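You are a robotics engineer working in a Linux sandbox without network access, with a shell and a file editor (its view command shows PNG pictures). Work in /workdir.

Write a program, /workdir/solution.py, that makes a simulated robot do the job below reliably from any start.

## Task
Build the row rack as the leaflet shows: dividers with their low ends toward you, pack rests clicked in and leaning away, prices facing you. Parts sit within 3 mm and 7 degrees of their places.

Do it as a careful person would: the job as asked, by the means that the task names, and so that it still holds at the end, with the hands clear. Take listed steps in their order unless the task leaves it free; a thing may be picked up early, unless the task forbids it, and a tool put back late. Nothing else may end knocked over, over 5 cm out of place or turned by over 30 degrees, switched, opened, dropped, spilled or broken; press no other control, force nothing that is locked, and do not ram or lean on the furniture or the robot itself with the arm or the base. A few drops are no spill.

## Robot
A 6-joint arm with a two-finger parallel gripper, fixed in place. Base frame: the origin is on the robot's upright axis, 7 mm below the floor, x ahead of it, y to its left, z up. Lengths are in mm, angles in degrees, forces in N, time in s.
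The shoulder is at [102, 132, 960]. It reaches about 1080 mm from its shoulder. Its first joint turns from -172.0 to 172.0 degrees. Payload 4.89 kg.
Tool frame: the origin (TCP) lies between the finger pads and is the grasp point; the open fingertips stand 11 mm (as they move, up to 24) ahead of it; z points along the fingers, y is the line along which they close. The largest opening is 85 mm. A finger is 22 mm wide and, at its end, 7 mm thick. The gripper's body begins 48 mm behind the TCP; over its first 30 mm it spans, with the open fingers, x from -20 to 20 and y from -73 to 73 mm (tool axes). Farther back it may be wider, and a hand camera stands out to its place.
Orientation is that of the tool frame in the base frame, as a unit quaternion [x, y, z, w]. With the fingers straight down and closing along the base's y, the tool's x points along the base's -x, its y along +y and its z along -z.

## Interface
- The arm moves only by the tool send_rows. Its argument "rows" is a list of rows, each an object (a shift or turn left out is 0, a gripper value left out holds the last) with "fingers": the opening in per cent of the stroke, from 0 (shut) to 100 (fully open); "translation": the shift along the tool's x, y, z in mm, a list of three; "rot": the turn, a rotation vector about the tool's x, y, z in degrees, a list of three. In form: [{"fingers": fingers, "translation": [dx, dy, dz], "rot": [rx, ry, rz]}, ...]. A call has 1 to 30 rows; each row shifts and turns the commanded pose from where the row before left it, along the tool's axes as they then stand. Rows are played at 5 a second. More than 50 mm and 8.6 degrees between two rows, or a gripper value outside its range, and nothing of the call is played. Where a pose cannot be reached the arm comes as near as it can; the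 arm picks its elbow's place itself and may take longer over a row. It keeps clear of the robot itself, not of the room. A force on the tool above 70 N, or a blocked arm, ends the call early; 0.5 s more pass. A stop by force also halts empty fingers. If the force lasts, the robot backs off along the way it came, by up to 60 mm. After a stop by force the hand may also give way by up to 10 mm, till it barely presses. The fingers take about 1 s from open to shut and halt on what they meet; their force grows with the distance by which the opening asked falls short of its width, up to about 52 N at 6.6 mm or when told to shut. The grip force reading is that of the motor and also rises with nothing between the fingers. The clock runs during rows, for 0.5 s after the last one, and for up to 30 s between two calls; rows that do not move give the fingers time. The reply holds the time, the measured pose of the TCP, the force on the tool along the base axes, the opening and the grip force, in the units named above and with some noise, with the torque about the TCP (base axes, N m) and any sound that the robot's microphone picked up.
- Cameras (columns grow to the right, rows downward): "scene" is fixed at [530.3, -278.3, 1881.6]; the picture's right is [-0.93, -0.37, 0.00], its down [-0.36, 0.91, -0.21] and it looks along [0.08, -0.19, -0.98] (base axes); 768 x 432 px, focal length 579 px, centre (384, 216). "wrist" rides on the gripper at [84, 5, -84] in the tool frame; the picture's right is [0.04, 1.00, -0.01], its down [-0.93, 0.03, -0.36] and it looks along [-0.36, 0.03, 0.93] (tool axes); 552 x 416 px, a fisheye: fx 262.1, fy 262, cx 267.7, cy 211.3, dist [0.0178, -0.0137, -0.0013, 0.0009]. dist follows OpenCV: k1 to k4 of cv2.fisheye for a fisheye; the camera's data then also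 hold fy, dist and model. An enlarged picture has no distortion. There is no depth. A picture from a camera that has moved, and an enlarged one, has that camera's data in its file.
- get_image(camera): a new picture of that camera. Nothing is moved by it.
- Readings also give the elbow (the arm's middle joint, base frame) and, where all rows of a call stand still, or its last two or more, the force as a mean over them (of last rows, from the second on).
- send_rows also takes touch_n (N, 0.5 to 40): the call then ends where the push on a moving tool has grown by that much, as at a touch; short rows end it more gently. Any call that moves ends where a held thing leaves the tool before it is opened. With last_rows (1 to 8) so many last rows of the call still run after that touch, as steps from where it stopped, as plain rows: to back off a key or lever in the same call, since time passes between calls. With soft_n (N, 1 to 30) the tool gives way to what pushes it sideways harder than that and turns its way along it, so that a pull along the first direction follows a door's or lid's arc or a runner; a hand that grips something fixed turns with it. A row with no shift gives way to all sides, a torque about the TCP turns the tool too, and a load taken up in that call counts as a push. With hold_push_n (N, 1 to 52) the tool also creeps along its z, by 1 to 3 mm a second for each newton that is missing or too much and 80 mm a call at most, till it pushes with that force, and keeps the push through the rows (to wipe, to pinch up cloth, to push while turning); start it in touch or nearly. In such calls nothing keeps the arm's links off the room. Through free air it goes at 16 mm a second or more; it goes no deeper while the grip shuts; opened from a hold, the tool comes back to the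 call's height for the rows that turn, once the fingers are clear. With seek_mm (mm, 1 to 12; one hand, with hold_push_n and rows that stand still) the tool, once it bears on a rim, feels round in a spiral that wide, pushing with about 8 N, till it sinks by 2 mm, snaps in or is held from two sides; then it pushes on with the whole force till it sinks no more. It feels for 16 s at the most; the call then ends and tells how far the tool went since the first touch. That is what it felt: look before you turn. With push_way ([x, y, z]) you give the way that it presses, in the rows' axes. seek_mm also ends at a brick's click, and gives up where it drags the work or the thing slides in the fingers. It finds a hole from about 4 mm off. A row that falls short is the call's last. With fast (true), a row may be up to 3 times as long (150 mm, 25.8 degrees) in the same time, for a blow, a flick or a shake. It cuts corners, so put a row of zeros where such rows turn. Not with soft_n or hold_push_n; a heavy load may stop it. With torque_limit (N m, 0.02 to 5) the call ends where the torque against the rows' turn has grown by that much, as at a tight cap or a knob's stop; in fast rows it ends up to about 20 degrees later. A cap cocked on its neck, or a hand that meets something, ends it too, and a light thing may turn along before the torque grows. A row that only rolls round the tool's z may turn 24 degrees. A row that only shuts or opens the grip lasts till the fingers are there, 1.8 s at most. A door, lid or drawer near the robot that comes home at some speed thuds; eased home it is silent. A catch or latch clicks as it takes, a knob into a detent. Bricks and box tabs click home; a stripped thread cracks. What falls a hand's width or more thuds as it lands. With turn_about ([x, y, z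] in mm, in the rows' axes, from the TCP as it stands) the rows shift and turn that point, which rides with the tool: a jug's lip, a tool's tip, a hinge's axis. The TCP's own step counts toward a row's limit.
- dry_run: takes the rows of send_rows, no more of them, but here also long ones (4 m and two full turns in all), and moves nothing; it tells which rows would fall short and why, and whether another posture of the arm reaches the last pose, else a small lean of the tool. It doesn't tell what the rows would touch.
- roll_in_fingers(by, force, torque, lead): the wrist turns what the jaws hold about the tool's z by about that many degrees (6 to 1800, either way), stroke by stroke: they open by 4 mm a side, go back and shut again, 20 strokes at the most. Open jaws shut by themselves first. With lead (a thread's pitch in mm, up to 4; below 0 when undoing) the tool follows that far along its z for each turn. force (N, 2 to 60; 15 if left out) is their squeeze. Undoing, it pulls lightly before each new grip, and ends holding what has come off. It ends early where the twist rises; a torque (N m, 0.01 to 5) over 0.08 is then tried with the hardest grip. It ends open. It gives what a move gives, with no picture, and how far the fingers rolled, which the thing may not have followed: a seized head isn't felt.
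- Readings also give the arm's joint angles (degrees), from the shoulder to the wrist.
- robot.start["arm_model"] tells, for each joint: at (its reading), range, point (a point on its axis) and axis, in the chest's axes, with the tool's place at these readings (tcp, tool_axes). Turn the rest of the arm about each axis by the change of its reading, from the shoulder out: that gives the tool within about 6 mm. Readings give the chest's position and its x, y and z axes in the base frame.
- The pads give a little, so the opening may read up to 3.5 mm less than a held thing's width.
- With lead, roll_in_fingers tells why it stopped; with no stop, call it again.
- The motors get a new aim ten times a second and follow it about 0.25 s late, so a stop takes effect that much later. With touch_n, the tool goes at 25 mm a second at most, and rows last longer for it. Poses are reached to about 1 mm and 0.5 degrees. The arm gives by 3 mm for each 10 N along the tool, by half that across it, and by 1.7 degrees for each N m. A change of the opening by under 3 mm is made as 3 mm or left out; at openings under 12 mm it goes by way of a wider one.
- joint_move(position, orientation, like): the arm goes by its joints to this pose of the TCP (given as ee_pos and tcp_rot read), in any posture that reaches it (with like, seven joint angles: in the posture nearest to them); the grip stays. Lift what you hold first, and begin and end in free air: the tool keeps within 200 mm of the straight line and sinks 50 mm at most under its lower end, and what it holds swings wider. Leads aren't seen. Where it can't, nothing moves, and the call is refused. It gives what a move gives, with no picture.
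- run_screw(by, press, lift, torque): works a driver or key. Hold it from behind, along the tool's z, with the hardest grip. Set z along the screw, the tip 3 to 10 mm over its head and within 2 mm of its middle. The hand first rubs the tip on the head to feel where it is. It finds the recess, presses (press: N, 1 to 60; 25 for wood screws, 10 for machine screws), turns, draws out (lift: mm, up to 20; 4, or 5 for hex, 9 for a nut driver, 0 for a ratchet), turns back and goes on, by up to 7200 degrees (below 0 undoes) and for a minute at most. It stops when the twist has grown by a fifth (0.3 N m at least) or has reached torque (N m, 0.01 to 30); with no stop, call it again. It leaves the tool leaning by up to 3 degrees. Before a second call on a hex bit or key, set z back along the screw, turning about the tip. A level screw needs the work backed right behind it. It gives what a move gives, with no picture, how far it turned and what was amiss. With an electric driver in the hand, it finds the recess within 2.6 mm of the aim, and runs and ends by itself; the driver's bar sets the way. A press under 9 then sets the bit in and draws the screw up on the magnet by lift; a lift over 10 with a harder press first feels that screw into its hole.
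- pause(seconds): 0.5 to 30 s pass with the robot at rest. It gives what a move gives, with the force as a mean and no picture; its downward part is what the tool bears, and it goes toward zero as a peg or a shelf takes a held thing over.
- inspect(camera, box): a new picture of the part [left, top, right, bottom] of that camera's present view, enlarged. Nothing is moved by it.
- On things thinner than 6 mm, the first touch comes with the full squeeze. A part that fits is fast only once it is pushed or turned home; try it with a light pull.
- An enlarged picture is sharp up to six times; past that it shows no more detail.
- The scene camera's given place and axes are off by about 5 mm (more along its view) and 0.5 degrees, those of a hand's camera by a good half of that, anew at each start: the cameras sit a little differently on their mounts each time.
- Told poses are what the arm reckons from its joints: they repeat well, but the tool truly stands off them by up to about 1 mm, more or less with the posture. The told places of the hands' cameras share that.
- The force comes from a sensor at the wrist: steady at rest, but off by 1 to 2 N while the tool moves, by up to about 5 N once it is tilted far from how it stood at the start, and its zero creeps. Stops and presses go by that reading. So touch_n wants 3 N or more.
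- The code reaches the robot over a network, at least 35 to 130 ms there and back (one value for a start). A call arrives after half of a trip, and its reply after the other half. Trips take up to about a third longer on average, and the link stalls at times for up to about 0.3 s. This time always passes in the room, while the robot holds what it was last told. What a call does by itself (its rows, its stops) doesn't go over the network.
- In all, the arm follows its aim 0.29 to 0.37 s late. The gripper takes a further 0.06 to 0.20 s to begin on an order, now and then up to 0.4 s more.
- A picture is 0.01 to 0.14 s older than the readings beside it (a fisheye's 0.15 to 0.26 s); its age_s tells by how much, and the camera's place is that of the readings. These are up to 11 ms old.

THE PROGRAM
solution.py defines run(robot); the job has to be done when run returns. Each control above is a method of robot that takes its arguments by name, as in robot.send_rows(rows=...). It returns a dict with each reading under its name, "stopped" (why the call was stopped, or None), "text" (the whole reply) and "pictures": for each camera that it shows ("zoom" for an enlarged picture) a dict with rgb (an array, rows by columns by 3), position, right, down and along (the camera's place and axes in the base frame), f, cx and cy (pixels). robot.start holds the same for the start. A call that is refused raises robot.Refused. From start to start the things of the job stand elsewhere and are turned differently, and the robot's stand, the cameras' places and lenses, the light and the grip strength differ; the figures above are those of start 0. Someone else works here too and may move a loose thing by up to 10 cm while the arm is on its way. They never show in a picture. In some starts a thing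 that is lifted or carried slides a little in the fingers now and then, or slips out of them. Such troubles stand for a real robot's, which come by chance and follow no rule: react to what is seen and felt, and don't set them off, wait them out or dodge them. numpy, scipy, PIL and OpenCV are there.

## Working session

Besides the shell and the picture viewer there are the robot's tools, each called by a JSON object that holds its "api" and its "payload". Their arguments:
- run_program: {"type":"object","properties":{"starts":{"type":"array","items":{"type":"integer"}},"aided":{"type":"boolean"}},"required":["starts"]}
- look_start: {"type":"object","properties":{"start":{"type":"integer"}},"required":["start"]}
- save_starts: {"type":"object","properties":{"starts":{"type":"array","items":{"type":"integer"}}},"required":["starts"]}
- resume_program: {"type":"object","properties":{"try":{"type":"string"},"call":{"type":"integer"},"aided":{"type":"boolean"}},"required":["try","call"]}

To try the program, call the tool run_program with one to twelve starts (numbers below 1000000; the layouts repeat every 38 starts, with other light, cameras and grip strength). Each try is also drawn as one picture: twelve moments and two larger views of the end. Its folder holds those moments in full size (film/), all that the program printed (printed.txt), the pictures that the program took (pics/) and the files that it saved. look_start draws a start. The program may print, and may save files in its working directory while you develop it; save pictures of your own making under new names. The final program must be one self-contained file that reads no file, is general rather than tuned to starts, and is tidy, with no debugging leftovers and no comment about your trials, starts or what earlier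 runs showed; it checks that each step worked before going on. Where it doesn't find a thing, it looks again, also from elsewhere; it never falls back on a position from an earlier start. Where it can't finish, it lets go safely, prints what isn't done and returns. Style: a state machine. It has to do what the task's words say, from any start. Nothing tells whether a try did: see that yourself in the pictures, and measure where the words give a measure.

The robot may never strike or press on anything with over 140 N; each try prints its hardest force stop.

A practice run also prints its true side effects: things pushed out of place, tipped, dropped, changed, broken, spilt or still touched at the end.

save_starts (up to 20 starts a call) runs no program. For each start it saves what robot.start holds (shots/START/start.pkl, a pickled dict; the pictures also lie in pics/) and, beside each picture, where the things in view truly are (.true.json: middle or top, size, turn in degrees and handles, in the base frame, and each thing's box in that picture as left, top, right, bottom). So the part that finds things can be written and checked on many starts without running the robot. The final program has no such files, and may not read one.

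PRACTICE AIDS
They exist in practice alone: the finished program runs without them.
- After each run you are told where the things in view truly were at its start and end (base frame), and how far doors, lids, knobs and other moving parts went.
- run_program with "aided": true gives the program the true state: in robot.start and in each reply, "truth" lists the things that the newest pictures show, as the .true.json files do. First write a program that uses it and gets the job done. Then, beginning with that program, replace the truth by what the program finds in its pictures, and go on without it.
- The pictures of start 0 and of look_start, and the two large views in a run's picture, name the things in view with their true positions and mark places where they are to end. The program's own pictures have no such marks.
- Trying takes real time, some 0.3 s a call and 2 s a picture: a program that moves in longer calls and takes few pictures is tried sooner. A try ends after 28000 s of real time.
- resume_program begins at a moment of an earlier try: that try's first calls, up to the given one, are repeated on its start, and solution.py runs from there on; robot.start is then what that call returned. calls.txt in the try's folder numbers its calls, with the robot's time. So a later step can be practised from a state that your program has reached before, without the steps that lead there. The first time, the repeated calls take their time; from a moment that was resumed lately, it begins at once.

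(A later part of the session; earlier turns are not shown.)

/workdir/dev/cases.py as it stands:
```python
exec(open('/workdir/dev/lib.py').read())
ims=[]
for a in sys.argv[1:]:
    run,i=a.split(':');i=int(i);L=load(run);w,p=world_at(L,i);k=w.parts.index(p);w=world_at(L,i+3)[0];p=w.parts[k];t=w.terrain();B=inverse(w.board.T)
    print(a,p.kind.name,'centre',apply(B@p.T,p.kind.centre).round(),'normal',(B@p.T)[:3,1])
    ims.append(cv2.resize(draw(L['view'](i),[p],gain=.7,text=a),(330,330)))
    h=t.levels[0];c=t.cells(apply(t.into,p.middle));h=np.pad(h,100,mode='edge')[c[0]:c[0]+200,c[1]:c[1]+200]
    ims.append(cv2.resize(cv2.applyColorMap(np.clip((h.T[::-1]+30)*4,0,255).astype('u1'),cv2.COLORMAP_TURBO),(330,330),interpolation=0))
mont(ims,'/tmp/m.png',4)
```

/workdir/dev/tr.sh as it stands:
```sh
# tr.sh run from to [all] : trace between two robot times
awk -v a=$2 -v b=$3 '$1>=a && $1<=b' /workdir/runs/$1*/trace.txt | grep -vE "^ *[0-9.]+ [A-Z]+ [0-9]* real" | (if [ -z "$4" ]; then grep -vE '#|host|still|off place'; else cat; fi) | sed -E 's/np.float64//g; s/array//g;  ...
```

{"api": "run_program", "payload": {"starts": [76000,76003,76007,76009,76016,76020,76023,76027,76036,76037]}}

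```text
start 76000: the program ran to its end; ended at 1108 s after 721 calls; force stops 0; side effects: none; picture: runs/037_start76000/film.png
truly, at the start (base frame, mm): row divider middle [820.0, -406.0, 793.0], turned 123.0 degrees; row divider middle [781.0, -432.0, 793.0], turned 123.0 degrees; row divider middle [435.0, -659.0, 793.0], turned 123.0 degrees; row divider middle [396.0, -685.0, 793.0], turned 123.0 degrees; price fence middle [566.0, -453.0, 777.0], turned 43.0 degrees; price fence middle [466.0, -543.0, 780.0], turned 33.0 degrees; price fence middle [662.0, -414.0, 780.0], turned 33.0 degrees; pack rest middle [973.0, -484.0, 754.0], turned 90.0 degrees; pack rest middle [477.0, -850.0, 759.0], turned 20.0 degrees; pack rest middle [346.0, -770.0, 754.0], turned 134.0 degrees; row rack parts board middle [624.0, -569.0, 759.0], turned -147.0 degrees
truly, at the end (base frame, mm): row divider middle [765.0, -519.0, 797.0], turned -57.0 degrees; row divider middle [684.0, -572.0, 797.0], turned -57.0 degrees; row divider middle [516.0, -681.0, 797.0], turned -57.0 degrees; row divider middle [600.0, -627.0, 797.0], turned -57.0 degrees; price fence middle [695.0, -498.0, 783.0], turned -147.0 degrees; price fence middle [611.0, -554.0, 783.0], turned -147.0 degrees; price fence middle [528.0, -608.0, 783.0], turned -147.0 degrees; pack rest middle [733.0, -557.0, 801.0], turned -147.0 degrees; pack rest middle [566.0, -667.0, 801.0], turned -147.0 degrees; pack rest middle [650.0, -612.0, 801.0], turned -147.0 degrees
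PUT: the part slipped out of the fingers
PUT: the pack rest did not go in
TAKE: the part slipped out of the fingers
The rack is built.

start 76003: the program ran to its end; ended at 1498 s after 921 calls; force stops 0; side effects: none; picture: runs/037_start76003/film.png
truly, at the start (base frame, mm): row divider middle [820.0, -192.0, 782.0], turned 130.0 degrees; row divider middle [783.0, -224.0, 782.0], turned 130.0 degrees; row divider middle [449.0, -508.0, 782.0], turned 130.0 degrees; row divider middle [412.0, -541.0, 782.0], turned 130.0 degrees; price fence middle [561.0, -302.0, 768.0], turned 40.0 degrees; price fence middle [467.0, -383.0, 768.0], turned 40.0 degrees; price fence middle [656.0, -221.0, 768.0], turned 40.0 degrees; pack rest middle [938.0, -242.0, 746.0], turned 107.0 degrees; pack rest middle [503.0, -668.0, 749.0], turned -102.0 degrees; pack rest middle [376.0, -594.0, 740.0], turned 45.0 degrees; yellow t-shirt middle [366.0, -769.0, 770.0], its own corners (two of the hem, then the upper outer ends) [[319.0, -699.0, 735.0], [391.0, -757.0, 735.0], [299.0, -848.0, 734.0], [385.0, -677.0, 735.0]], the middle of its top edge [370.0, -881.0, 740.0], 17% lying open
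truly, at the end (base frame, mm): row divider middle [781.0, -317.0, 786.0], turned -50.0 degrees; row divider middle [618.0, -454.0, 786.0], turned -50.0 degrees; row divider middle [541.0, -521.0, 786.0], turned -50.0 degrees; row divider middle [700.0, -384.0, 786.0], turned -50.0 degrees; price fence middle [703.0, -306.0, 772.0], turned -140.0 degrees; price fence middle [623.0, -375.0, 772.0], turned -140.0 degrees; price fence middle [542.0, -443.0, 772.0], turned -140.0 degrees; pack rest middle [751.0, -363.0, 791.0], turned -140.0 degrees; pack rest middle [671.0, -431.0, 791.0], turned -140.0 degrees; pack rest middle [590.0, -499.0, 791.0], turned -140.0 degrees
PUT: dropped on purpose
PUT: the part slipped out of the fingers
PUT: dropped on purpose
PUT: the divider did not go in
JUDGE: it can't be seen where the fence has its price
JUDGE: it can't be seen where the fence has its price
PUT: the part slipped out of the fingers
The rack is built.

start 76007: the program ran to its end; ended at 1772 s after 1138 calls; force stops 0; side effects: ct shelf was pushed out of place; picture: runs/037_start76007/film.png
truly, at the start (base frame, mm): row divider middle [805.0, -46.0, 791.0], turned -36.0 degrees; row divider middle [777.0, -84.0, 791.0], turned -36.0 degrees; row divider middle [528.0, -433.0, 791.0], turned -36.0 degrees; row divider middle [500.0, -470.0, 791.0], turned -36.0 degrees; price fence middle [586.0, -209.0, 777.0], turned -126.0 degrees; price fence middle [514.0, -307.0, 777.0], turned -126.0 degrees; price fence middle [703.0, -110.0, 754.0], turned -126.0 degrees; pack rest middle [968.0, -84.0, 755.0], turned -76.0 degrees; pack rest middle [654.0, -600.0, 754.0], turned 153.0 degrees; pack rest middle [433.0, -511.0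, 750.0], turned -131.0 degrees; glue shelf middle [581.0, -277.0, 787.0], turned -128.0 degrees
truly, at the end (base frame, mm): row divider middle [800.0, -172.0, 795.0], turned -35.0 degrees; row divider middle [740.0, -256.0, 795.0], turned -35.0 degrees; row divider middle [621.0, -425.0, 795.0], turned -35.0 degrees; row divider middle [680.0, -342.0, 795.0], turned -35.0 degrees; price fence middle [722.0, -181.0, 781.0], turned -125.0 degrees; price fence middle [664.0, -266.0, 781.0], turned -125.0 degrees; price fence middle [604.0, -350.0, 781.0], turned -125.0 degrees; pack rest middle [663.0, -391.0, 800.0], turned -125.0 degrees; pack rest middle [723.0, -307.0, 800.0], turned -125.0 degrees; pack rest middle [782.0, -223.0, 800.0], turned -125.0 degrees; glue shelf middle [594.0, -282.0, 771.0], turned -125.0 degrees; thumb nut middle [355.0, -640.0, 750.0], turned 67.0 degrees; row rack parts board middle [677.0, -275.0, 756.0], turned -126.0 degrees
PUT: dropped on purpose
PUT: dropped on purpose
PLAN: there is no way to take the fence home
JUDGE: it can't be seen where the fence has its price
PLAN: there is no way to take the fence home
TAKE: the fingers met something on the way to the part
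TAKE: the fingers met something on the way to the part
TAKE: the fingers did not close on the part
PUT: dropped on purpose
The rack is built.

start 76009: the program ran to its end; ended at 2388 s after 1074 calls; force stops 0; side effects: none; picture: runs/037_start76009/film.png
truly, at the start (base frame, mm): row divider middle [920.0, -329.0, 792.0], turned 122.0 degrees; row divider middle [879.0, -354.0, 792.0], turned 122.0 degrees; row divider middle [509.0, -581.0, 792.0], turned 122.0 degrees; row divider middle [467.0, -607.0, 792.0], turned 122.0 degrees; price fence middle [650.0, -397.0, 777.0], turned 32.0 degrees; price fence middle [545.0, -461.0, 777.0], turned 32.0 degrees; price fence middle [755.0, -332.0, 777.0], turned 32.0 degrees; pack rest middle [959.0, -499.0, 759.0], turned 92.0 degrees; pack rest middle [510.0, -758.0, 757.0], turned -81.0 degrees; pack rest middle [203.0, -734.0, 750.0], turned -50.0 degrees; stand pillar middle [519.0, -223.0, 752.0], turned -136.0 degrees
truly, at the end (base frame, mm): row divider middle [685.0, -553.0, 796.0], turned -58.0 degrees; row divider middle [775.0, -497.0, 796.0], turned -58.0 degrees; row divider middle [863.0, -444.0, 796.0], turned -58.0 degrees; row divider middle [596.0, -607.0, 796.0], turned -58.0 degrees; price fence middle [788.0, -422.0, 781.0], turned -148.0 degrees; price fence middle [700.0, -477.0, 781.0], turned -148.0 degrees; price fence middle [611.0, -531.0, 781.0], turned -148.0 degrees; pack rest middle [945.0, -494.0, 759.0], turned 84.0 degrees; pack rest middle [827.0, -484.0, 800.0], turned -148.0 degrees; pack rest middle [738.0, -539.0, 800.0], turned -148.0 degrees; glue shelf middle [290.0, -530.0, 752.0], turned 116.0 degrees; stand pillar middle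 [519.0, -223.0, 752.0], turned -136.0 degrees
DRAG: the fingertips did not meet the part
DRAG: the fingertips did not meet the part
DRAG: the fingertips did not meet the part
DRAG: the fingertips did not meet the part
DRAG: the fingertips did not meet the part
DRAG: the fingertips did not meet the part
DRAG: the fingertips did not meet the part
DRAG: the fingertips did not meet the part
DRAG: the fingertips did not meet the part
DRAG: the fingertips did not meet the part
DRAG: the fingertips did not meet the part
DRAG: the fingertips did not meet the part
DRAG: the fingertips did not meet the part
DRAG: the fingertips did not meet the part
DRAG: the fingertips did not meet the part
DRAG: the fingertips did not meet the part
DRAG: the fingertips did not meet the part
DRAG: the fingertips did not meet the part
DRAG: the fingertips did not meet the part
DRAG: the fingertips did not meet the part
DRAG: the fingertips did not meet the part
DRAG: the fingertips did not meet the part
DRAG: the fingertips did not meet the part
DRAG: the fingertips did not meet the part
DRAG: the fingertips did not meet the part
DRAG: the fingertips did not meet the part
DRAG: the fingertips did not meet the part
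DRAG: the fingertips did not meet the part
PUT: dropped on purpose
PUT: dropped on purpose
PUT: dropped on purpose
PUT: the fence did not go in
Not fitted: pack rest

start 76016: the program ran to its end; ended at 1196 s after 762 calls; force stops 0; side effects: none; picture: runs/037_start76016/film.png
truly, at the start (base frame, mm): row divider middle [816.0, -244.0, 791.0], turned 138.0 degrees; row divider middle [785.0, -279.0, 791.0], turned 138.0 degrees; row divider middle [507.0, -585.0, 791.0], turned 138.0 degrees; row divider middle [476.0, -620.0, 791.0], turned 138.0 degrees; price fence middle [675.0, -302.0, 774.0], turned -134.0 degrees; price fence middle [580.0, -352.0, 774.0], turned 33.0 degrees; price fence middle [508.0, -465.0, 777.0], turned 48.0 degrees; pack rest middle [957.0, -296.0, 755.0], turned -125.0 degrees; pack rest middle [535.0, -732.0, 757.0], turned -165.0 degrees; pack rest middle [369.0, -592.0, 756.0], turned 75.0 degrees
truly, at the end (base frame, mm): row divider middle [793.0, -363.0, 794.0], turned -42.0 degrees; row divider middle [592.0, -587.0, 794.0], turned -42.0 degrees; row divider middle [660.0, -512.0, 794.0], turned -42.0 degrees; row divider middle [725.0, -439.0, 794.0], turned -42.0 degrees; price fence middle [719.0, -364.0, 781.0], turned -132.0 degrees; price fence middle [652.0, -438.0, 781.0], turned -132.0 degrees; price fence middle [587.0, -512.0, 781.0], turned -132.0 degrees; pack rest middle [638.0, -558.0, 799.0], turned -131.0 degrees; pack rest middle [771.0, -410.0, 799.0], turned -132.0 degrees; pack rest middle [704.0, -484.0, 799.0], turned -132.0 degrees
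PUT: the part slipped out of the fingers
PUT: dropped on purpose
PUT: dropped on purpose
The rack is built.

start 76020: the program ran to its end; ended at 3084 s after 1805 calls; force stops 0; side effects: none; picture: runs/037_start76020/film.png
truly, at the start (base frame, mm): row divider middle [921.0, -196.0, 779.0], turned 136.0 degrees; row divider middle [887.0, -231.0, 779.0], turned 136.0 degrees; row divider middle [589.0, -545.0, 779.0], turned 136.0 degrees; row divider middle [556.0, -580.0, 779.0], turned 136.0 degrees; price fence middle [678.0, -330.0, 765.0], turned 46.0 degrees; price fence middle [763.0, -241.0, 765.0], turned 46.0 degrees; price fence middle [593.0, -420.0, 765.0], turned 46.0 degrees; pack rest middle [1013.0, -169.0, 738.0], turned 134.0 degrees; pack rest middle [670.0, -602.0, 754.0], turned 92.0 degrees; pack rest middle [436.0, -499.0, 742.0], turned 130.0 degrees
truly, at the end (base frame, mm): row divider middle [829.0, -396.0, 770.0], turned -39.0 degrees; row divider middle [762.0, -478.0, 783.0], turned -39.0 degrees; row divider middle [697.0, -560.0, 783.0], turned -39.0 degrees; row divider middle [895.0, -315.0, 783.0], turned -39.0 degrees; price fence middle [818.0, -319.0, 769.0], turned -129.0 degrees; price fence middle [752.0, -401.0, 769.0], turned -129.0 degrees; price fence middle [686.0, -482.0, 769.0], turned -129.0 degrees; pack rest middle [743.0, -527.0, 788.0], turned -129.0 degrees; pack rest middle [809.0, -446.0, 788.0], turned -129.0 degrees; pack rest middle [874.0, -365.0, 788.0], turned -129.0 degrees
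PUT: dropped on purpose
PUT: dropped on purpose
PUT: the divider did not go in
PLAN: there is no way to take the divider home
PLAN: there is no way to take the divider home
PUT: dropped on purpose
PUT: dropped on purpose
PUT: the part slipped out of the fingers
PLAN: there is no way to take the divider home
JUDGE: it can't be seen where the fence has its price
JUDGE: it can't be seen where the fence has its price
JUDGE: it can't be seen where the fence has its price
JUDGE: it can't be seen where the fence has its price
PLAN: there is no way to take the fence home
PLAN: there is no way to take the fence home
JUDGE: it can't be seen where the fence has its price
JUDGE: it can't be seen where the fence has its price
PUT: dropped on purpose
PUT: the fence did not go in
ASIDE: the part slipped out of the fingers
PLAN: there is no way to take the fence home
PLAN: there is no way to take the divider home
PLAN: there is no way to take the divider home
Not fitted: divider

start 76023: the program ran to its end; ended at 2338 s after 1291 calls; force stops 0; side effects: none; picture: runs/037_start76023/film.png
truly, at the start (base frame, mm): row divider middle [745.0, 429.0, 795.0], turned 169.0 degrees; row divider middle [736.0, 383.0, 795.0], turned 169.0 degrees; row divider middle [660.0, -23.0, 795.0], turned 169.0 degrees; row divider middle [651.0, -69.0, 795.0], turned 169.0 degrees; price fence middle [585.0, 88.0, 779.0], turned 78.0 degrees; price fence middle [598.0, 183.0, 779.0], turned 71.0 degrees; price fence middle [641.0, 310.0, 781.0], turned 79.0 degrees; pack rest middle [900.0, 427.0, 764.0], turned 56.0 degrees; pack rest middle [816.0, -254.0, 755.0], turned 22.0 degrees; pack rest middle [418.0, -242.0, 771.0], turned 49.0 degrees; row rack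 parts board middle [726.0, 175.0, 761.0], turned -101.0 degrees; row rack base middle [758.0, 169.0, 765.0], turned -101.0 degrees; glue shelf middle [393.0, 267.0, 759.0], turned 160.0 degrees
truly, at the end (base frame, mm): row divider middle [785.0, 317.0, 799.0], turned -12.0 degrees; row divider middle [764.0, 216.0, 799.0], turned -12.0 degrees; row divider middle [744.0, 122.0, 799.0], turned -12.0 degrees; row divider middle [724.0, 23.0, 799.0], turned -11.0 degrees; price fence middle [722.0, 277.0, 785.0], turned -102.0 degrees; price fence middle [701.0, 180.0, 785.0], turned -102.0 degrees; price fence middle [681.0, 83.0, 785.0], turned -102.0 degrees; pack rest middle [789.0, 263.0, 803.0], turned -101.0 degrees; pack rest middle [749.0, 68.0, 803.0], turned -102.0 degrees; pack rest middle [769.0, 166.0, 803.0], turned -102.0 degrees; glue shelf middle [393.0, 267.0, 759.0], turned 160.0 degrees
PUT: the part slipped out of the fingers
PUT: the pack rest did not go in
PUT: the divider did not go in
PUT: dropped on purpose
PLAN: there is no way to take the divider home
PUT: the part slipped out of the fingers
The rack is built.

start 76027: the program ran to its end; ended at 1816 s after 1066 calls; force stops 0; side effects: none; picture: runs/037_start76027/film.png
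truly, at the start (base frame, mm): row divider middle [685.0, 391.0, 779.0], turned 172.0 degrees; row divider middle [679.0, 344.0, 779.0], turned 172.0 degrees; row divider middle [624.0, -71.0, 779.0], turned 172.0 degrees; row divider middle [617.0, -118.0, 779.0], turned 172.0 degrees; price fence middle [571.0, 147.0, 765.0], turned 82.0 degrees; price fence middle [587.0, 265.0, 765.0], turned 82.0 degrees; price fence middle [555.0, 30.0, 765.0], turned 82.0 degrees; pack rest middle [774.0, 319.0, 753.0], turned -145.0 degrees; pack rest middle [684.0, -187.0, 739.0], turned 85.0 degrees; pack rest middle [493.0, -163.0, 739.0], turned 45.0 degrees; row rack parts board middle [679.0, 133.0, 744.0], turned -98.0 degrees; row rack base middle [712.0, 129.0, 749.0], turned -98.0 degrees; row rack leaflet middle [955.0, 78.0, 855.0], turned -98.0 degrees
truly, at the end (base frame, mm): row divider middle [739.0, 275.0, 782.0], turned -10.0 degrees; row divider middle [723.0, 179.0, 782.0], turned -10.0 degrees; row divider middle [704.0, 76.0, 782.0], turned -10.0 degrees; row divider middle [688.0, -22.0, 782.0], turned -10.0 degrees; price fence middle [675.0, 236.0, 769.0], turned -100.0 degrees; price fence middle [659.0, 137.0, 769.0], turned -100.0 degrees; price fence middle [642.0, 37.0, 769.0], turned -100.0 degrees; pack rest middle [728.0, 125.0, 787.0], turned -100.0 degrees; pack rest middle [745.0, 224.0, 787.0], turned -100.0 degrees; pack rest middle [711.0, 26.0, 787.0], turned -100.0 degrees; yellow t-shirt middle [734.0, -330.0, 769.0], its own corners (two of the hem, then the upper outer ends) [[652.0, -309.0, 733.0], [744.0, -303.0, 733.0], [737.0, -432.0, 733.0], [686.0, -248.0, 733.0]], the middle of its top edge [812.0, -410.0, 739.0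], 17% lying open; row rack parts board middle [679.0, 133.0, 744.0], turned -98.0 degrees; row rack base middle [710.0, 128.0, 749.0], turned -100.0 degrees
PUT: dropped on purpose
PUT: dropped on purpose
JUDGE: it can't be seen where the fence has its price
PUT: dropped on purpose
TAKE: the fingers did not close on the part
The rack is built.

start 76036: the program ran to its end; ended at 2629 s after 1173 calls; force stops 0; side effects: none; picture: runs/037_start76036/film.png
truly, at the start (base frame, mm): row divider middle [817.0, -242.0, 783.0], turned -51.0 degrees; row divider middle [781.0, -272.0, 783.0], turned 129.0 degrees; row divider middle [463.0, -533.0, 783.0], turned 129.0 degrees; row divider middle [427.0, -563.0, 783.0], turned 129.0 degrees; price fence middle [572.0, -341.0, 770.0], turned 39.0 degrees; price fence middle [662.0, -267.0, 770.0], turned 39.0 degrees; price fence middle [481.0, -415.0, 770.0], turned 39.0 degrees; pack rest middle [941.0, -374.0, 749.0], turned 27.0 degrees; pack rest middle [523.0, -708.0, 751.0], turned 44.0 degrees; pack rest middle [304.0, -476.0, 748.0], turned 23.0 degrees; row rack parts board middle [640.0, -424.0, 749.0], turned -141.0 degrees; row rack base middle [661.0, -449.0, 754.0], turned -141.0 degrees
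truly, at the end (base frame, mm): row divider middle [779.0, -355.0, 787.0], turned -50.0 degrees; row divider middle [703.0, -419.0, 787.0], turned -50.0 degrees; row divider middle [548.0, -546.0, 787.0], turned -50.0 degrees; row divider middle [625.0, -483.0, 787.0], turned -51.0 degrees; price fence middle [706.0, -347.0, 773.0], turned -140.0 degrees; price fence middle [630.0, -410.0, 773.0], turned -140.0 degrees; price fence middle [553.0, -473.0, 773.0], turned -140.0 degrees; pack rest middle [984.0, -397.0, 754.0], turned -60.0 degrees; pack rest middle [673.0, -463.0, 791.0], turned -140.0 degrees; pack rest middle [596.0, -526.0, 791.0], turned -141.0 degrees
PUT: dropped on purpose
TAKE: the fingers did not close on the part
TAKE: the fingers did not close on the part
PUT: the part slipped out of the fingers
PUT: the part slipped out of the fingers
Not fitted: pack rest

start 76037: the program ran to its end; ended at 1567 s after 978 calls; force stops 0; side effects: none; picture: runs/037_start76037/film.png
truly, at the start (base frame, mm): row divider middle [849.0, -136.0, 789.0], turned 140.0 degrees; row divider middle [819.0, -171.0, 789.0], turned 140.0 degrees; row divider middle [555.0, -486.0, 789.0], turned -40.0 degrees; row divider middle [525.0, -521.0, 789.0], turned 140.0 degrees; price fence middle [613.0, -272.0, 772.0], turned 51.0 degrees; price fence middle [532.0, -352.0, 772.0], turned 65.0 degrees; price fence middle [701.0, -188.0, 775.0], turned 50.0 degrees; pack rest middle [983.0, -225.0, 757.0], turned 136.0 degrees; pack rest middle [552.0, -628.0, 749.0], turned -139.0 degrees; pack rest middle [425.0, -473.0, 757.0], turned 10.0 degrees; row rack parts board middle [708.0, -346.0, 755.0], turned -130.0 degrees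; row rack base middle [733.0, -367.0, 759.0], turned -130.0 degrees
truly, at the end (base frame, mm): row divider middle [648.0, -485.0, 792.0], turned -39.0 degrees; row divider middle [833.0, -254.0, 792.0], turned -39.0 degrees; row divider middle [707.0, -411.0, 792.0], turned -39.0 degrees; row divider middle [771.0, -331.0, 792.0], turned -39.0 degrees; price fence middle [758.0, -260.0, 779.0], turned -128.0 degrees; price fence middle [697.0, -337.0, 779.0], turned -129.0 degrees; price fence middle [635.0, -414.0, 779.0], turned -129.0 degrees; pack rest middle [812.0, -303.0, 797.0], turned -129.0 degrees; pack rest middle [689.0, -458.0, 797.0], turned -129.0 degrees; pack rest middle [751.0, -380.0, 797.0], turned -129.0 degrees
PUT: dropped on purpose
PUT: dropped on purpose
PUT: there is no clear way for the arm
PUT: the part slipped out of the fingers
PUT: dropped on purpose
PUT: dropped on purpose
The rack is built.
```

```bash
cd /workdir; grep -h 'peak MB' runs/037*/trace.txt | tr '\n' ';'; grep -h -m1 LOCATE runs/037*/trace.txt | tr '\n' ';'; echo; sh dev/tr.sh 037_start76009 130 330 a | head -40; echo; grep -n 'DRAG\|drag' runs/037_start76036/trace.txt | cut -c1-150 | head -40
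```

```text
1107.5 peak MB 277 cpu 247.300217206;1498.0 peak MB 278 cpu 457.826469697;1772.0 peak MB 283 cpu 479.620945748;2387.5 peak MB 288 cpu 1952.496458959;1195.6 peak MB 283 cpu 241.599056579;3083.8 peak MB 283 cpu 1047.895095357;2338.4 peak MB 275 cpu 697.536276312;1815.6 peak MB 281 cpu 426.897253321;2628.9 peak MB 280 cpu 1997.350815249;1567.4 peak MB 285 cpu 383.730199957; 134.6 LOCATE 0 real 469; 142.0 LOCATE 0 real 448; 140.0 LOCATE 0 real 467; 136.0 LOCATE 0 real 447; 136.2 LOCATE 0 real 424; 136.4 LOCATE 0 real 475; 141.7 LOCATE 0 real 460; 142.2 LOCATE 0 real 415; 132.1 LOCATE 0 real 406; 134.5 LOCATE 0 real 450;
 136.0 hues [-136.76 51.81 118.66]
 136.0 match 0.88 [2, 4, 6, 8] [-266.3 -64.2 -13.2 -0.5 0.7 -90.1] 
 136.0 match 0.91 [2, 4, 6, 8] [-216.8 -64.4 -13.6 -0.6 0.1 -89.9] 
 136.0 match 0.87 [2, 4, 6, 8] [216.6 -63.7 -13.8 -0. -0.1 -90. ] 
 136.0 match 0.88 [2, 4, 6, 8] [266.3 -64.1 -13.9 -0.1 -0.5 -90. ] 
 136.0 match 0.94 [2, 4, 6, 8] [ 0.2 -147.5 -14.7 0.6 0. -0. ] 
 136.0 match 0.89 [2, 4, 6, 8] [ 123.1 -147.3 -14.2 0.6 -0.1 -0. ] 
 136.0 match 0.87 [2, 4, 6, 8] [-123. -147.4 -14.7 0.6 -0. -0. ] 
 136.0 match 0.74 [2, 4, 6, 8] [ 520. -100. -5.9 78.1 90.5 63.8] 
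 136.0 match 0.74 [2, 4, 6, 8] [-176.2 82. 2.5 63.3 -107.1 -76.8] 
 136.0 match 0.76 [2, 4, 6, 8] [275.5 103.1 5.6 99.5 69.3 37.8] 
 136.0 match 0.38 [2, 4, 6, 8] [ 22.9 -415.3 2.8 -59.1 -74.5 -58.2] 
 136.0 match 0.38 [2, 4, 6, 8] [ 357.1 -315.2 -12.1 -92.6 -0.8 -9.3] 
 136.0 match 0.40 [2, 4, 6, 8] [ 374.7 -127.7 -15.5 11.8 125.2 -128.3] 
 136.0 match 0.76 [2, 4, 6, 8] [275.6 102.9 5.7 99.8 69.6 38. ] 
 136.0 match 0.74 [2, 4, 6, 8] [-176.1 81.8 2.2 63.2 -106.9 -77.2] 
 136.0 match 0.74 [2, 4, 6, 8] [ 520. -100. -5.9 78.1 90.5 63.9] 
 176.4 match 0.92 [59, 60, 61] [275.7 102.7 6.7 99.2 69.8 37.4] 
 176.4 plan 8 grip 31 w 35 cost 13 tilt 56 -> stop [ 241. -157. -15.] tilt 61 2.9s
 185.5 still True 62 0.93
 188.7 #174 12 {'touch_n': 6} [ 0.9 -0.5 -0.3] F [ 0.5 -1.3 -2. ] o 47.1 
 190.2 #175 1 [ 0.9 -0.5 -0.2] F [ 0.3 -1.3 -2. ] o 35.7 
 192.0 #176 4 {'touch_n': 15} [ 1.2 -0.5 17.9] F [ 0.5 -1.4 -3.2] o 35.7 
 192.0 took [ 0.8 0. 0.8 0. -0. 0. ]
 200.7 host True [63] [0.81 0.35 0.39] [-0. 0.2 0. -0. -0. 0.1]
 200.7 load 0.93 64 in tool [-0.7 -0. 0.8 0. -0.1 -0. ]
 202.5 #182 3 [ 0.6 0.6 32.9] F [-0.3 -0.5 -1.9] o 35.7 
 204.2 #183 5 {'touch_n': 8} [ 1. 0.1 14.2] F [-0.3 -0.7 -1.8] o 35.7 
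 206.6 #184 11 {'touch_n': 6} [ 0.4 -0.4 0.3] F [-0.3 -0.3 -0.8] o 35.7 st 9: the force on the tool ch 
 206.6 lower True [-0.6 0.4 0.2 0.1 0.1 -0.1]
 207.9 #185 1 [ 0.4 -0.4 0.3] F [-0.1 -0.4 -1.2] o 48.3 
 210.0 #186 7 [ 0.6 -0.2 40.8] F [-0.3 -0.4 -2.6] o 48.3 
 218.7 match 0.95 [65, 66, 67] [ 242.1 -157.9 -14.9 -0.1 0.4 -180. ] 
 218.7 off place [-0.8 0.5 0.4 -0.2 -0. 0. ]
 218.7 plan 1 grip 651 w 35 cost 0 tilt 8 -> home [-104. 19. -10.] tilt 8 0.4s
 224.6 still True 68 0.94
 227.8 #199 12 {'touch_n': 6} [-0.4 -0.1 -0.8] F [ 0.1 -0.1 0.2] o 47.1 
 229.3 #200 1 [-0.4 -0.1 -0.7] F [0.1 0. 0.3] o 35.3 
 231.1 #201 4 {'touch_n': 15} [-0.5 -0.4 17. ] F [ 0.7 -0. -0.5] o 35.3 
 231.1 took [ 0. 0. -0.7 0. -0.3 0. ]

131: 415.3   drag (4, array([-268.6,  132.3,   42.7]), array([-268.1,  127.1,   43.2]), np.float64(12.0)) 71.8s
132: 415.3 DRAG 1 real 1059
140: 471.8   drag (5, array([-269. ,  132.4,   42.4]), array([-263.5,  127.2,   43.2]), np.float64(12.0)) 103.9s
141: 471.8 DRAG 1 real 1202
149: 526.9   drag (4, array([-269. ,  131.9,   42.4]), array([-268.5,  126.7,   43.3]), np.float64(12.0)) 104.4s
150: 526.9 DRAG 1 real 1346
158: 583.8   drag (5, array([-268.8,  132.8,   42.2]), array([-263.2,  127.9,   42.9]), np.float64(12.0)) 103.4s
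159: 583.8 DRAG 1 real 1492
167: 640.4   drag (4, array([-270.4,  132.6,   42.3]), array([-269.9,  127.4,   43.1]), np.float64(12.0)) 78.0s
168: 640.4 DRAG 1 real 1612
176: 696.7   drag (5, array([-269.7,  133.5,   42. ]), array([-264.4,  123.5,   43.2]), np.float64(6.0)) 170.0s
177: 696.7 DRAG 1 real 1825
185: 751.9   drag (5, array([-271.3,  132.1,   42.8]), array([-261. ,  127. ,   43.2]), np.float64(6.0)) 131.2s
186: 751.9 DRAG 1 real 1998
194: 806.1   drag (4, array([-270.7,  132.4,   42.2]), array([-270.2,  127.4,   43.1]), np.float64(12.0)) 157.7s
195: 806.1 DRAG 1 real 2197
203: 861.4   drag (5, array([-270.6,  133. ,   42.5]), array([-260.3,  128. ,   42.9]), np.float64(6.0)) 136.9s
204: 861.4 DRAG 1 real 2379
212: 916.8   drag (4, array([-271. ,  133.2,   42.4]), array([-270.7,  123.2,   43.2]), np.float64(6.0)) 88.3s
213: 916.8 DRAG 1 real 2512
221: 970.7   drag (3, array([-272.6,  128.9,   43.1]), array([-272.3,  123.8,   43.2]), np.float64(6.0)) 87.9s
222: 970.7 DRAG 1 real 2642
230:1027.5   drag (4, array([-272.9,  131.1,   42.9]), array([-267.6,  125.9,   43.3]), np.float64(6.0)) 125.3s
231:1027.5 DRAG 1 real 2811
239:1085.3   drag (4, array([-272.4,  131.1,   42.5]), array([-267.1,  126.1,   43.3]), np.float64(6.0)) 75.9s
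240:1085.3 DRAG 1 real 2931
248:1139.5   drag (3, array([-272.3,  130.4,   42.8]), array([-272. ,  125.4,   43.2]), np.float64(6.0)) 96.2s
249:1139.5 DRAG 1 real 3070
257:1194.2   drag (4, array([-272.3,  130.8,   43.2]), array([-271.8,  125.9,   43.2]), np.float64(12.0)) 74.0s
258:1194.2 DRAG 1 real 3185
266:1249.7   drag (4, array([-272.8,  131.1,   42.3]), array([-267.5,  126.2,   43.3]), np.float64(6.0)) 69.3s
267:1249.7 DRAG 1 real 3295
275:1305.1   drag (3, array([-273.3,  130.4,   43.1]), array([-273. ,  125.4,   43.2]), np.float64(6.0)) 85.8s
276:1305.1 DRAG 1 real 3421
284:1358.9   drag (3, array([-273.5,  131.2,   43.1]), array([-273.2,  126.3,   43.3]), np.float64(6.0)) 59.8s
285:1358.9 DRAG 1 real 3520
293:1413.1   drag (4, array([-273.5,  132.8,   42.6]), array([-273. ,  127.8,   42.8]), np.float64(12.0)) 71.6s
294:1413.1 DRAG 1 real 3632
316:1496.8   drag (10, array([-275.7,  131. ,   42.7]), array([-250.2,  121. ,   44. ]), np.float64(12.0)) 69.7s
317:1496.8 DRAG 1 real 3770
```

```bash
cd /workdir && sh dev/tr.sh 037_start76036 400 530 a | tail -22; sed -n 294,330p runs/037_start76036/trace.txt | grep -vE 'CHOOSE|LOCATE|JUDGE' | cut -c1-150; echo; grep -n -m3 -B8 -A3 'did not meet' runs/037_start76009/trace.txt | grep -vE 'CHOOSE|LOCATE|JUDGE' | cut -c1-170
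```

```text
 415.3 match 0.93 [95, 96, 97] [-279.7 103.3 1.4 -86.6 -67.7 -77.6] 
 415.3 drag (4, ([-268.6, 132.3, 42.7]), ([-268.1, 127.1, 43.2]), (12.0)) 71.8s
 455.5 #317 15 {'touch_n': 4} F [-2.3 -0.4 4.2] o 15.9 st 15: the force on the tool c 
 458.6 #318 12 {'hold_push_n': 7} F [ 1.8 -5.7 6.9] o 15.9 
 471.8 match 0.93 [98, 99, 100] [-280.1 103.4 1.2 -86.6 -68.1 -77.7] 
 471.8 drag (5, ([-269. , 132.4, 42.4]), ([-263.5, 127.2, 43.2]), (12.0)) 103.9s
 511.6 #331 14 {'touch_n': 4} F [-1. -0.6 -1. ] o 16.4 st 13: the force on the tool c 
 515.1 #332 14 {'hold_push_n': 7} F [ 3.2 -3.4 6.7] o 16.4 
 526.9 match 0.93 [101, 102, 103] [-279.9 102.9 1.2 -86.6 -67.7 -77.1] 
 526.9 drag (4, ([-269. , 131.9, 42.4]), ([-268.5, 126.7, 43.3]), (12.0)) 104.4s
1413.1 DRAG 1 real 3632
1451.5      #571 15 {'touch_n': 4}  F [-0.5  0.1  4.5] o 15.9 stopped in row 15: the force on the tool c 
1454.6      #572 12 {'hold_push_n': 7}  F [ 6.3 -0.8  7.8] o 16.4  
1468.0   match 0.91 [152, 153, 154] [-278.6  100.1    1.4  -74.8  -75.3  -65.3] vs guess [ 0.1 -3.3  3.5 -2.6  0.1 -0.8]
1468.0 PLAN 1 real 3674
1468.0   plan 4 grip 674 w 18 cost 40 tilt 24 -> stop [  82. -215.   -9.] tilt 32 1.1s
1468.0 TAKE 1 real 3675
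1477.4   still True 155 0.94
1480.6      #586 12 {'touch_n': 6} [-0.1  0.5  0.8] F [-0.   0.  -0.9] o 30.0  
1482.2      #587 1  [-0.1  0.4  0.9] F [ 0.   0.2 -0.8] o 22.0  
1483.5      #588 1  [-0.1  0.4  0.9] F [ 0.1  0.2 -0.9] o 34.0  
1485.6      #589 7  [-1.2  1.  40.7] F [-0.1 -0.2 -1.2] o 34.0  
1485.6 !! TAKE: the fingers did not close on the part
1496.8   match 0.87 [156, 157, 158] [-279.   100.2    1.7  -75.   -76.2  -65.6] vs guess [ 0.3 -0.4  0.  -0.2 -0.6 -0.7]
1496.8 PLAN 1 real 3699
1496.8   plan 47 grip 674 w 18 cost 40 tilt 24 -> stop [  82. -215.   -9.] tilt 32 1.1s
1496.8   drag (10, array([-275.7,  131. ,   42.7]), array([-250.2,  121. ,   44. ]), np.float64(12.0)) 69.7s
1496.8 DRAG 1 real 3770
1536.2      #601 14 {'touch_n': 4}  F [-1.   0.1  5.6] o 15.9 stopped in row 14: the force on the tool c 
1541.7      #602 24 {'hold_push_n': 7}  F [ 1.4 -1.6  5.9] o 15.6  
1555.2   match 0.55 [159, 160, 161] [-274.5  104.6    5.8  -67.4   81.6   48.3] vs guess [  5.6 -24.   19.1  -4.9  43.8 174. ]
1555.2 SEARCH 1 real 3815
1578.8   match 0.63 [162, 165, 168] [-286.7  105.7   -1.7  -54.2   83.4   45.4] vs guess [-7.2 -0.   3.7 -0.9  5.8 -2.8]
1578.8   match 0.82 [162, 165, 168] [-281.8  103.4    0.1  -80.1  -71.2  -70.3] vs guess [ 9.1  3.7 -0.5  4.6 -7.5 -0.5]
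1578.8   match 0.00 [162, 165, 168] [-200.6  294.1  -10.5   77.5   50.4  -83. ] vs guess [ 1.5  6.4 -1.5 10.8 -8.2  4.6]
1578.8   match 0.57 [162, 165, 168] [-285.4  103.4   -8.5  -90.6   13.3   -1.2] vs guess [ 0.1 -2.3 -1.2 -1.6 -2.2  7.5]
1578.8   match 0.00 [162, 165, 168] [-207.1  291.3   -6.    69.4  -68.1   74. ] vs guess [ 3.  -4.3 -3.  -5.4  1.8  2.1]
1578.8   match 0.00 [162, 165, 168] [-185.3  226.    -9.   -60.   -74.7  -59.8] vs guess [0. 0. 0. 0. 0. 0.]
1578.8   match 0.00 [162, 165, 168] [-188.2  212.9   -9.   -60.   -74.7  -59.8] vs guess [ 0. -0.  0.  0.  0.  0.]

79- 279.2   match 0.91 [74, 75, 76] [-176.1   82.4    3.5   63.4 -108.   -76.1] vs guess [-0.3  1.3 -0.   1.1  0.1  0.3]
81- 279.2 PLAN 1 real 598
82- 279.2   drag (8, array([-204.5,   96.8,   40. ]), array([-195.6,   91.5,   39.5]), np.float64(-24.0)) 129.3s
83- 279.2 DRAG 1 real 727
84- 315.6      #239 15 {'touch_n': 4}  F [ 0.6 -0.8  0. ] o 16.3  
85: 317.6 !! DRAG: the fingertips did not meet the part
88- 325.5   match 0.91 [77, 78, 79] [-176.1   82.1    3.5   63.3 -108.3  -75.9] vs guess [ 0.2 -0.1 -0.2  0.2 -0.1  0.2]
90- 325.5 PLAN 1 real 763
91- 325.5   drag (8, array([-204.4,   96.6,   39.9]), array([-195.5,   91.2,   39.5]), np.float64(-24.0)) 205.5s
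92- 325.5 DRAG 1 real 969
93- 361.7      #252 14 {'touch_n': 4}  F [ 0.4 -0.4  1. ] o 16.3  
94: 363.6 !! DRAG: the fingertips did not meet the part
97- 371.6   match 0.91 [80, 81, 82] [-175.9   81.7    3.4   63.3 -108.2  -76.1] vs guess [ 0.2 -0.2 -0.3 -0.1 -0.  -0.1]
--
106- 421.7   match 0.90 [83, 84, 85] [-170.1   71.4    3.4   59.  -112.2  -78.7] vs guess [-11.3  -0.3  -1.8   0.2  17.7  -6.6]
108- 421.7 PLAN 1 real 1103
109- 421.7   drag (4, array([-196.8,   88.4,   39.8]), array([-197.6,   88.1,   39.6]), np.float64(-18.0)) 103.0s
110- 421.7 DRAG 1 real 1206
111- 458.2      #279 14 {'touch_n': 4}  F [ 0.2 -0.2  2. ] o 16.3  
112: 460.1 !! DRAG: the fingertips did not meet the part
115- 467.1   match 0.89 [86, 87, 88] [-170.1   71.2    3.2   59.2 -112.2  -79. ] vs guess [ 0.1 -0.2 -0.  -0.1 -0.1 -0.2]
```

```bash
cd /workdir && python dev/cases.py 037_start76036:95 037_start76036:156 037_start76009:74 037_start76009:86; grep -E 'plan|drag|!!' runs/033_start76036/trace.txt | head -12 | cut -c1-130; sed -n 330,420p runs/037_start76036/trace.txt | grep -E 'plan|drag|!!|#' | cut -c1-150 | head -30
```

```text
037_start76036:95 pack rest centre [-267.  130.   -3.] normal [ 1.   -0.06  0.03]
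037_start76036:156 pack rest centre [-251.  124.   -2.] normal [0.98 0.21 0.  ]
037_start76009:74 pack rest centre [-206.   99.   -5.] normal [-0.3   0.16  0.94]
037_start76009:86 pack rest centre [-198.   91.   -6.] normal [-0.28  0.19  0.94]
 109.7   plan 1 grip 19 w 33 cost 1 tilt 9 -> stop [  13. -235.   -6.] tilt 0 4.5s
 142.6   plan 10 grip 35 w 33 cost 22 tilt 64 -> stop [ 228. -149.  -14.] tilt 45 2.2s
 181.8   plan 0 grip 612 w 33 cost 0 tilt 0 -> home [ 99.  18. -10.] tilt 0 0.8s
 242.1   plan 1 grip 16 w 33 cost 2 tilt 4 -> stop [  13. -235.   -6.] tilt 8 7.5s
 257.2 !! PUT: the part slipped out of the fingers
 265.7   plan 0 grip 16 w 33 cost 2 tilt 0 -> stop [  13. -235.   -6.] tilt 8 2.7s
 284.8 !! PUT: the part slipped out of the fingers
 339.9   plan 3 grip 56 w 33 cost 4 tilt 20 -> stop [  13. -235.   -6.] tilt 0 1.9s
 375.9   plan 10 grip 35 w 33 cost 22 tilt 65 -> stop [ 228. -149.  -14.] tilt 45 0.7s
 397.6 !! PUT: the part slipped out of the fingers
 463.3   plan 7 grip 380 w 33 cost 31 tilt 47 -> home [  0.  18. -10.] tilt 43 1.2s
 483.7 !! PUT: the part slipped out of the fingers
1620.4   drag (9, array([-274.3,  133.8,   42.1]), array([-249.3,  118.8,   44. ]), np.float64(0.0)) 61.3s
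1660.1      #651 15 {'touch_n': 4}  F [-1.8  0.2  4.1] o 16.4 stopped in row 15: the force on the tool c 
1665.2      #652 22 {'hold_push_n': 7}  F [ 3.1 -4.7  9. ] o 16.4  
1677.2   plan 43 grip 674 w 18 cost 40 tilt 24 -> stop [  82. -215.   -9.] tilt 32 1.0s
1677.2   drag (7, array([-268.9,  131.2,   42.6]), array([-248.9,  121.2,   44. ]), np.float64(0.0)) 67.7s
1716.0      #665 14 {'touch_n': 4}  F [-0.9 -0.1 -0.6] o 15.6 stopped in row 13: the force on the tool c 
1720.3      #666 18 {'hold_push_n': 7}  F [ 3.3 -4.9  9.3] o 15.9  
1801.0   drag (4, array([-266.5,  141.6,   35.3]), array([-256.5,  146.6,   34.2]), np.float64(0.0)) 66.5s
1839.7      #716 15 {'touch_n': 4}  F [-0.7 -1.1 -0.1] o 15.6 stopped in row 14: the force on the tool c 
1842.8      #717 12 {'hold_push_n': 7}  F [1.3 1.7 6.9] o 15.9  
1857.2   plan 11 grip 674 w 18 cost 40 tilt 32 -> stop [  82. -215.   -9.] tilt 32 1.0s
1871.7      #732 13 {'touch_n': 6} [0.4 0.3 0.7] F [-1.3 -0.3 -1.6] o 30.8  
1873.2      #733 1  [0.4 0.4 0.8] F [-1.3 -0.2 -1.5] o 21.6  
1874.5      #734 1  [0.4 0.4 0.8] F [-1.3 -0.2 -1.6] o 34.0  
1876.4      #735 6  [ 0.3  0.5 40.4] F [-1.   0.2 -2.3] o 34.0  
1876.4 !! TAKE: the fingers did not close on the part
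1888.2   plan 50 grip 674 w 18 cost 40 tilt 32 -> stop [  82. -215.   -9.] tilt 32 1.0s
1888.2   drag (11, array([-260.1,  145. ,   34.1]), array([-279.3,  160.1,   34.1]), np.float64(18.0)) 69.2s
1928.1      #747 15 {'touch_n': 4}  F [-0.7 -0.2  0.1] o 15.9 stopped in row 14: the force on the tool c 
1934.0      #748 26 {'hold_push_n': 7}  F [ 1.6 -0.7  7.4] o 16.4  
1950.9   plan 1 grip 16 w 33 cost 2 tilt 4 -> stop [  13. -235.   -6.] tilt 8 2.7s
1967.9      #763 12 {'touch_n': 6} [-0.1 -0.5 -0.5] F [-0.1  0.4  0.5] o 44.8  
1969.5      #764 1  [-0.1 -0.5 -0.4] F [-0.4  0.4  0.8] o 33.5  
1971.3      #765 4 {'touch_n': 15} [-0.1 -0.3 18.1] F [-0.3  0.3 -0.8] o 33.5  
1990.7      #775 20   F [0.8 0.6 0.9] o 20.8 stopped in row 9: the held thing left the  
1990.7 !! PUT: the part slipped out of the fingers
```

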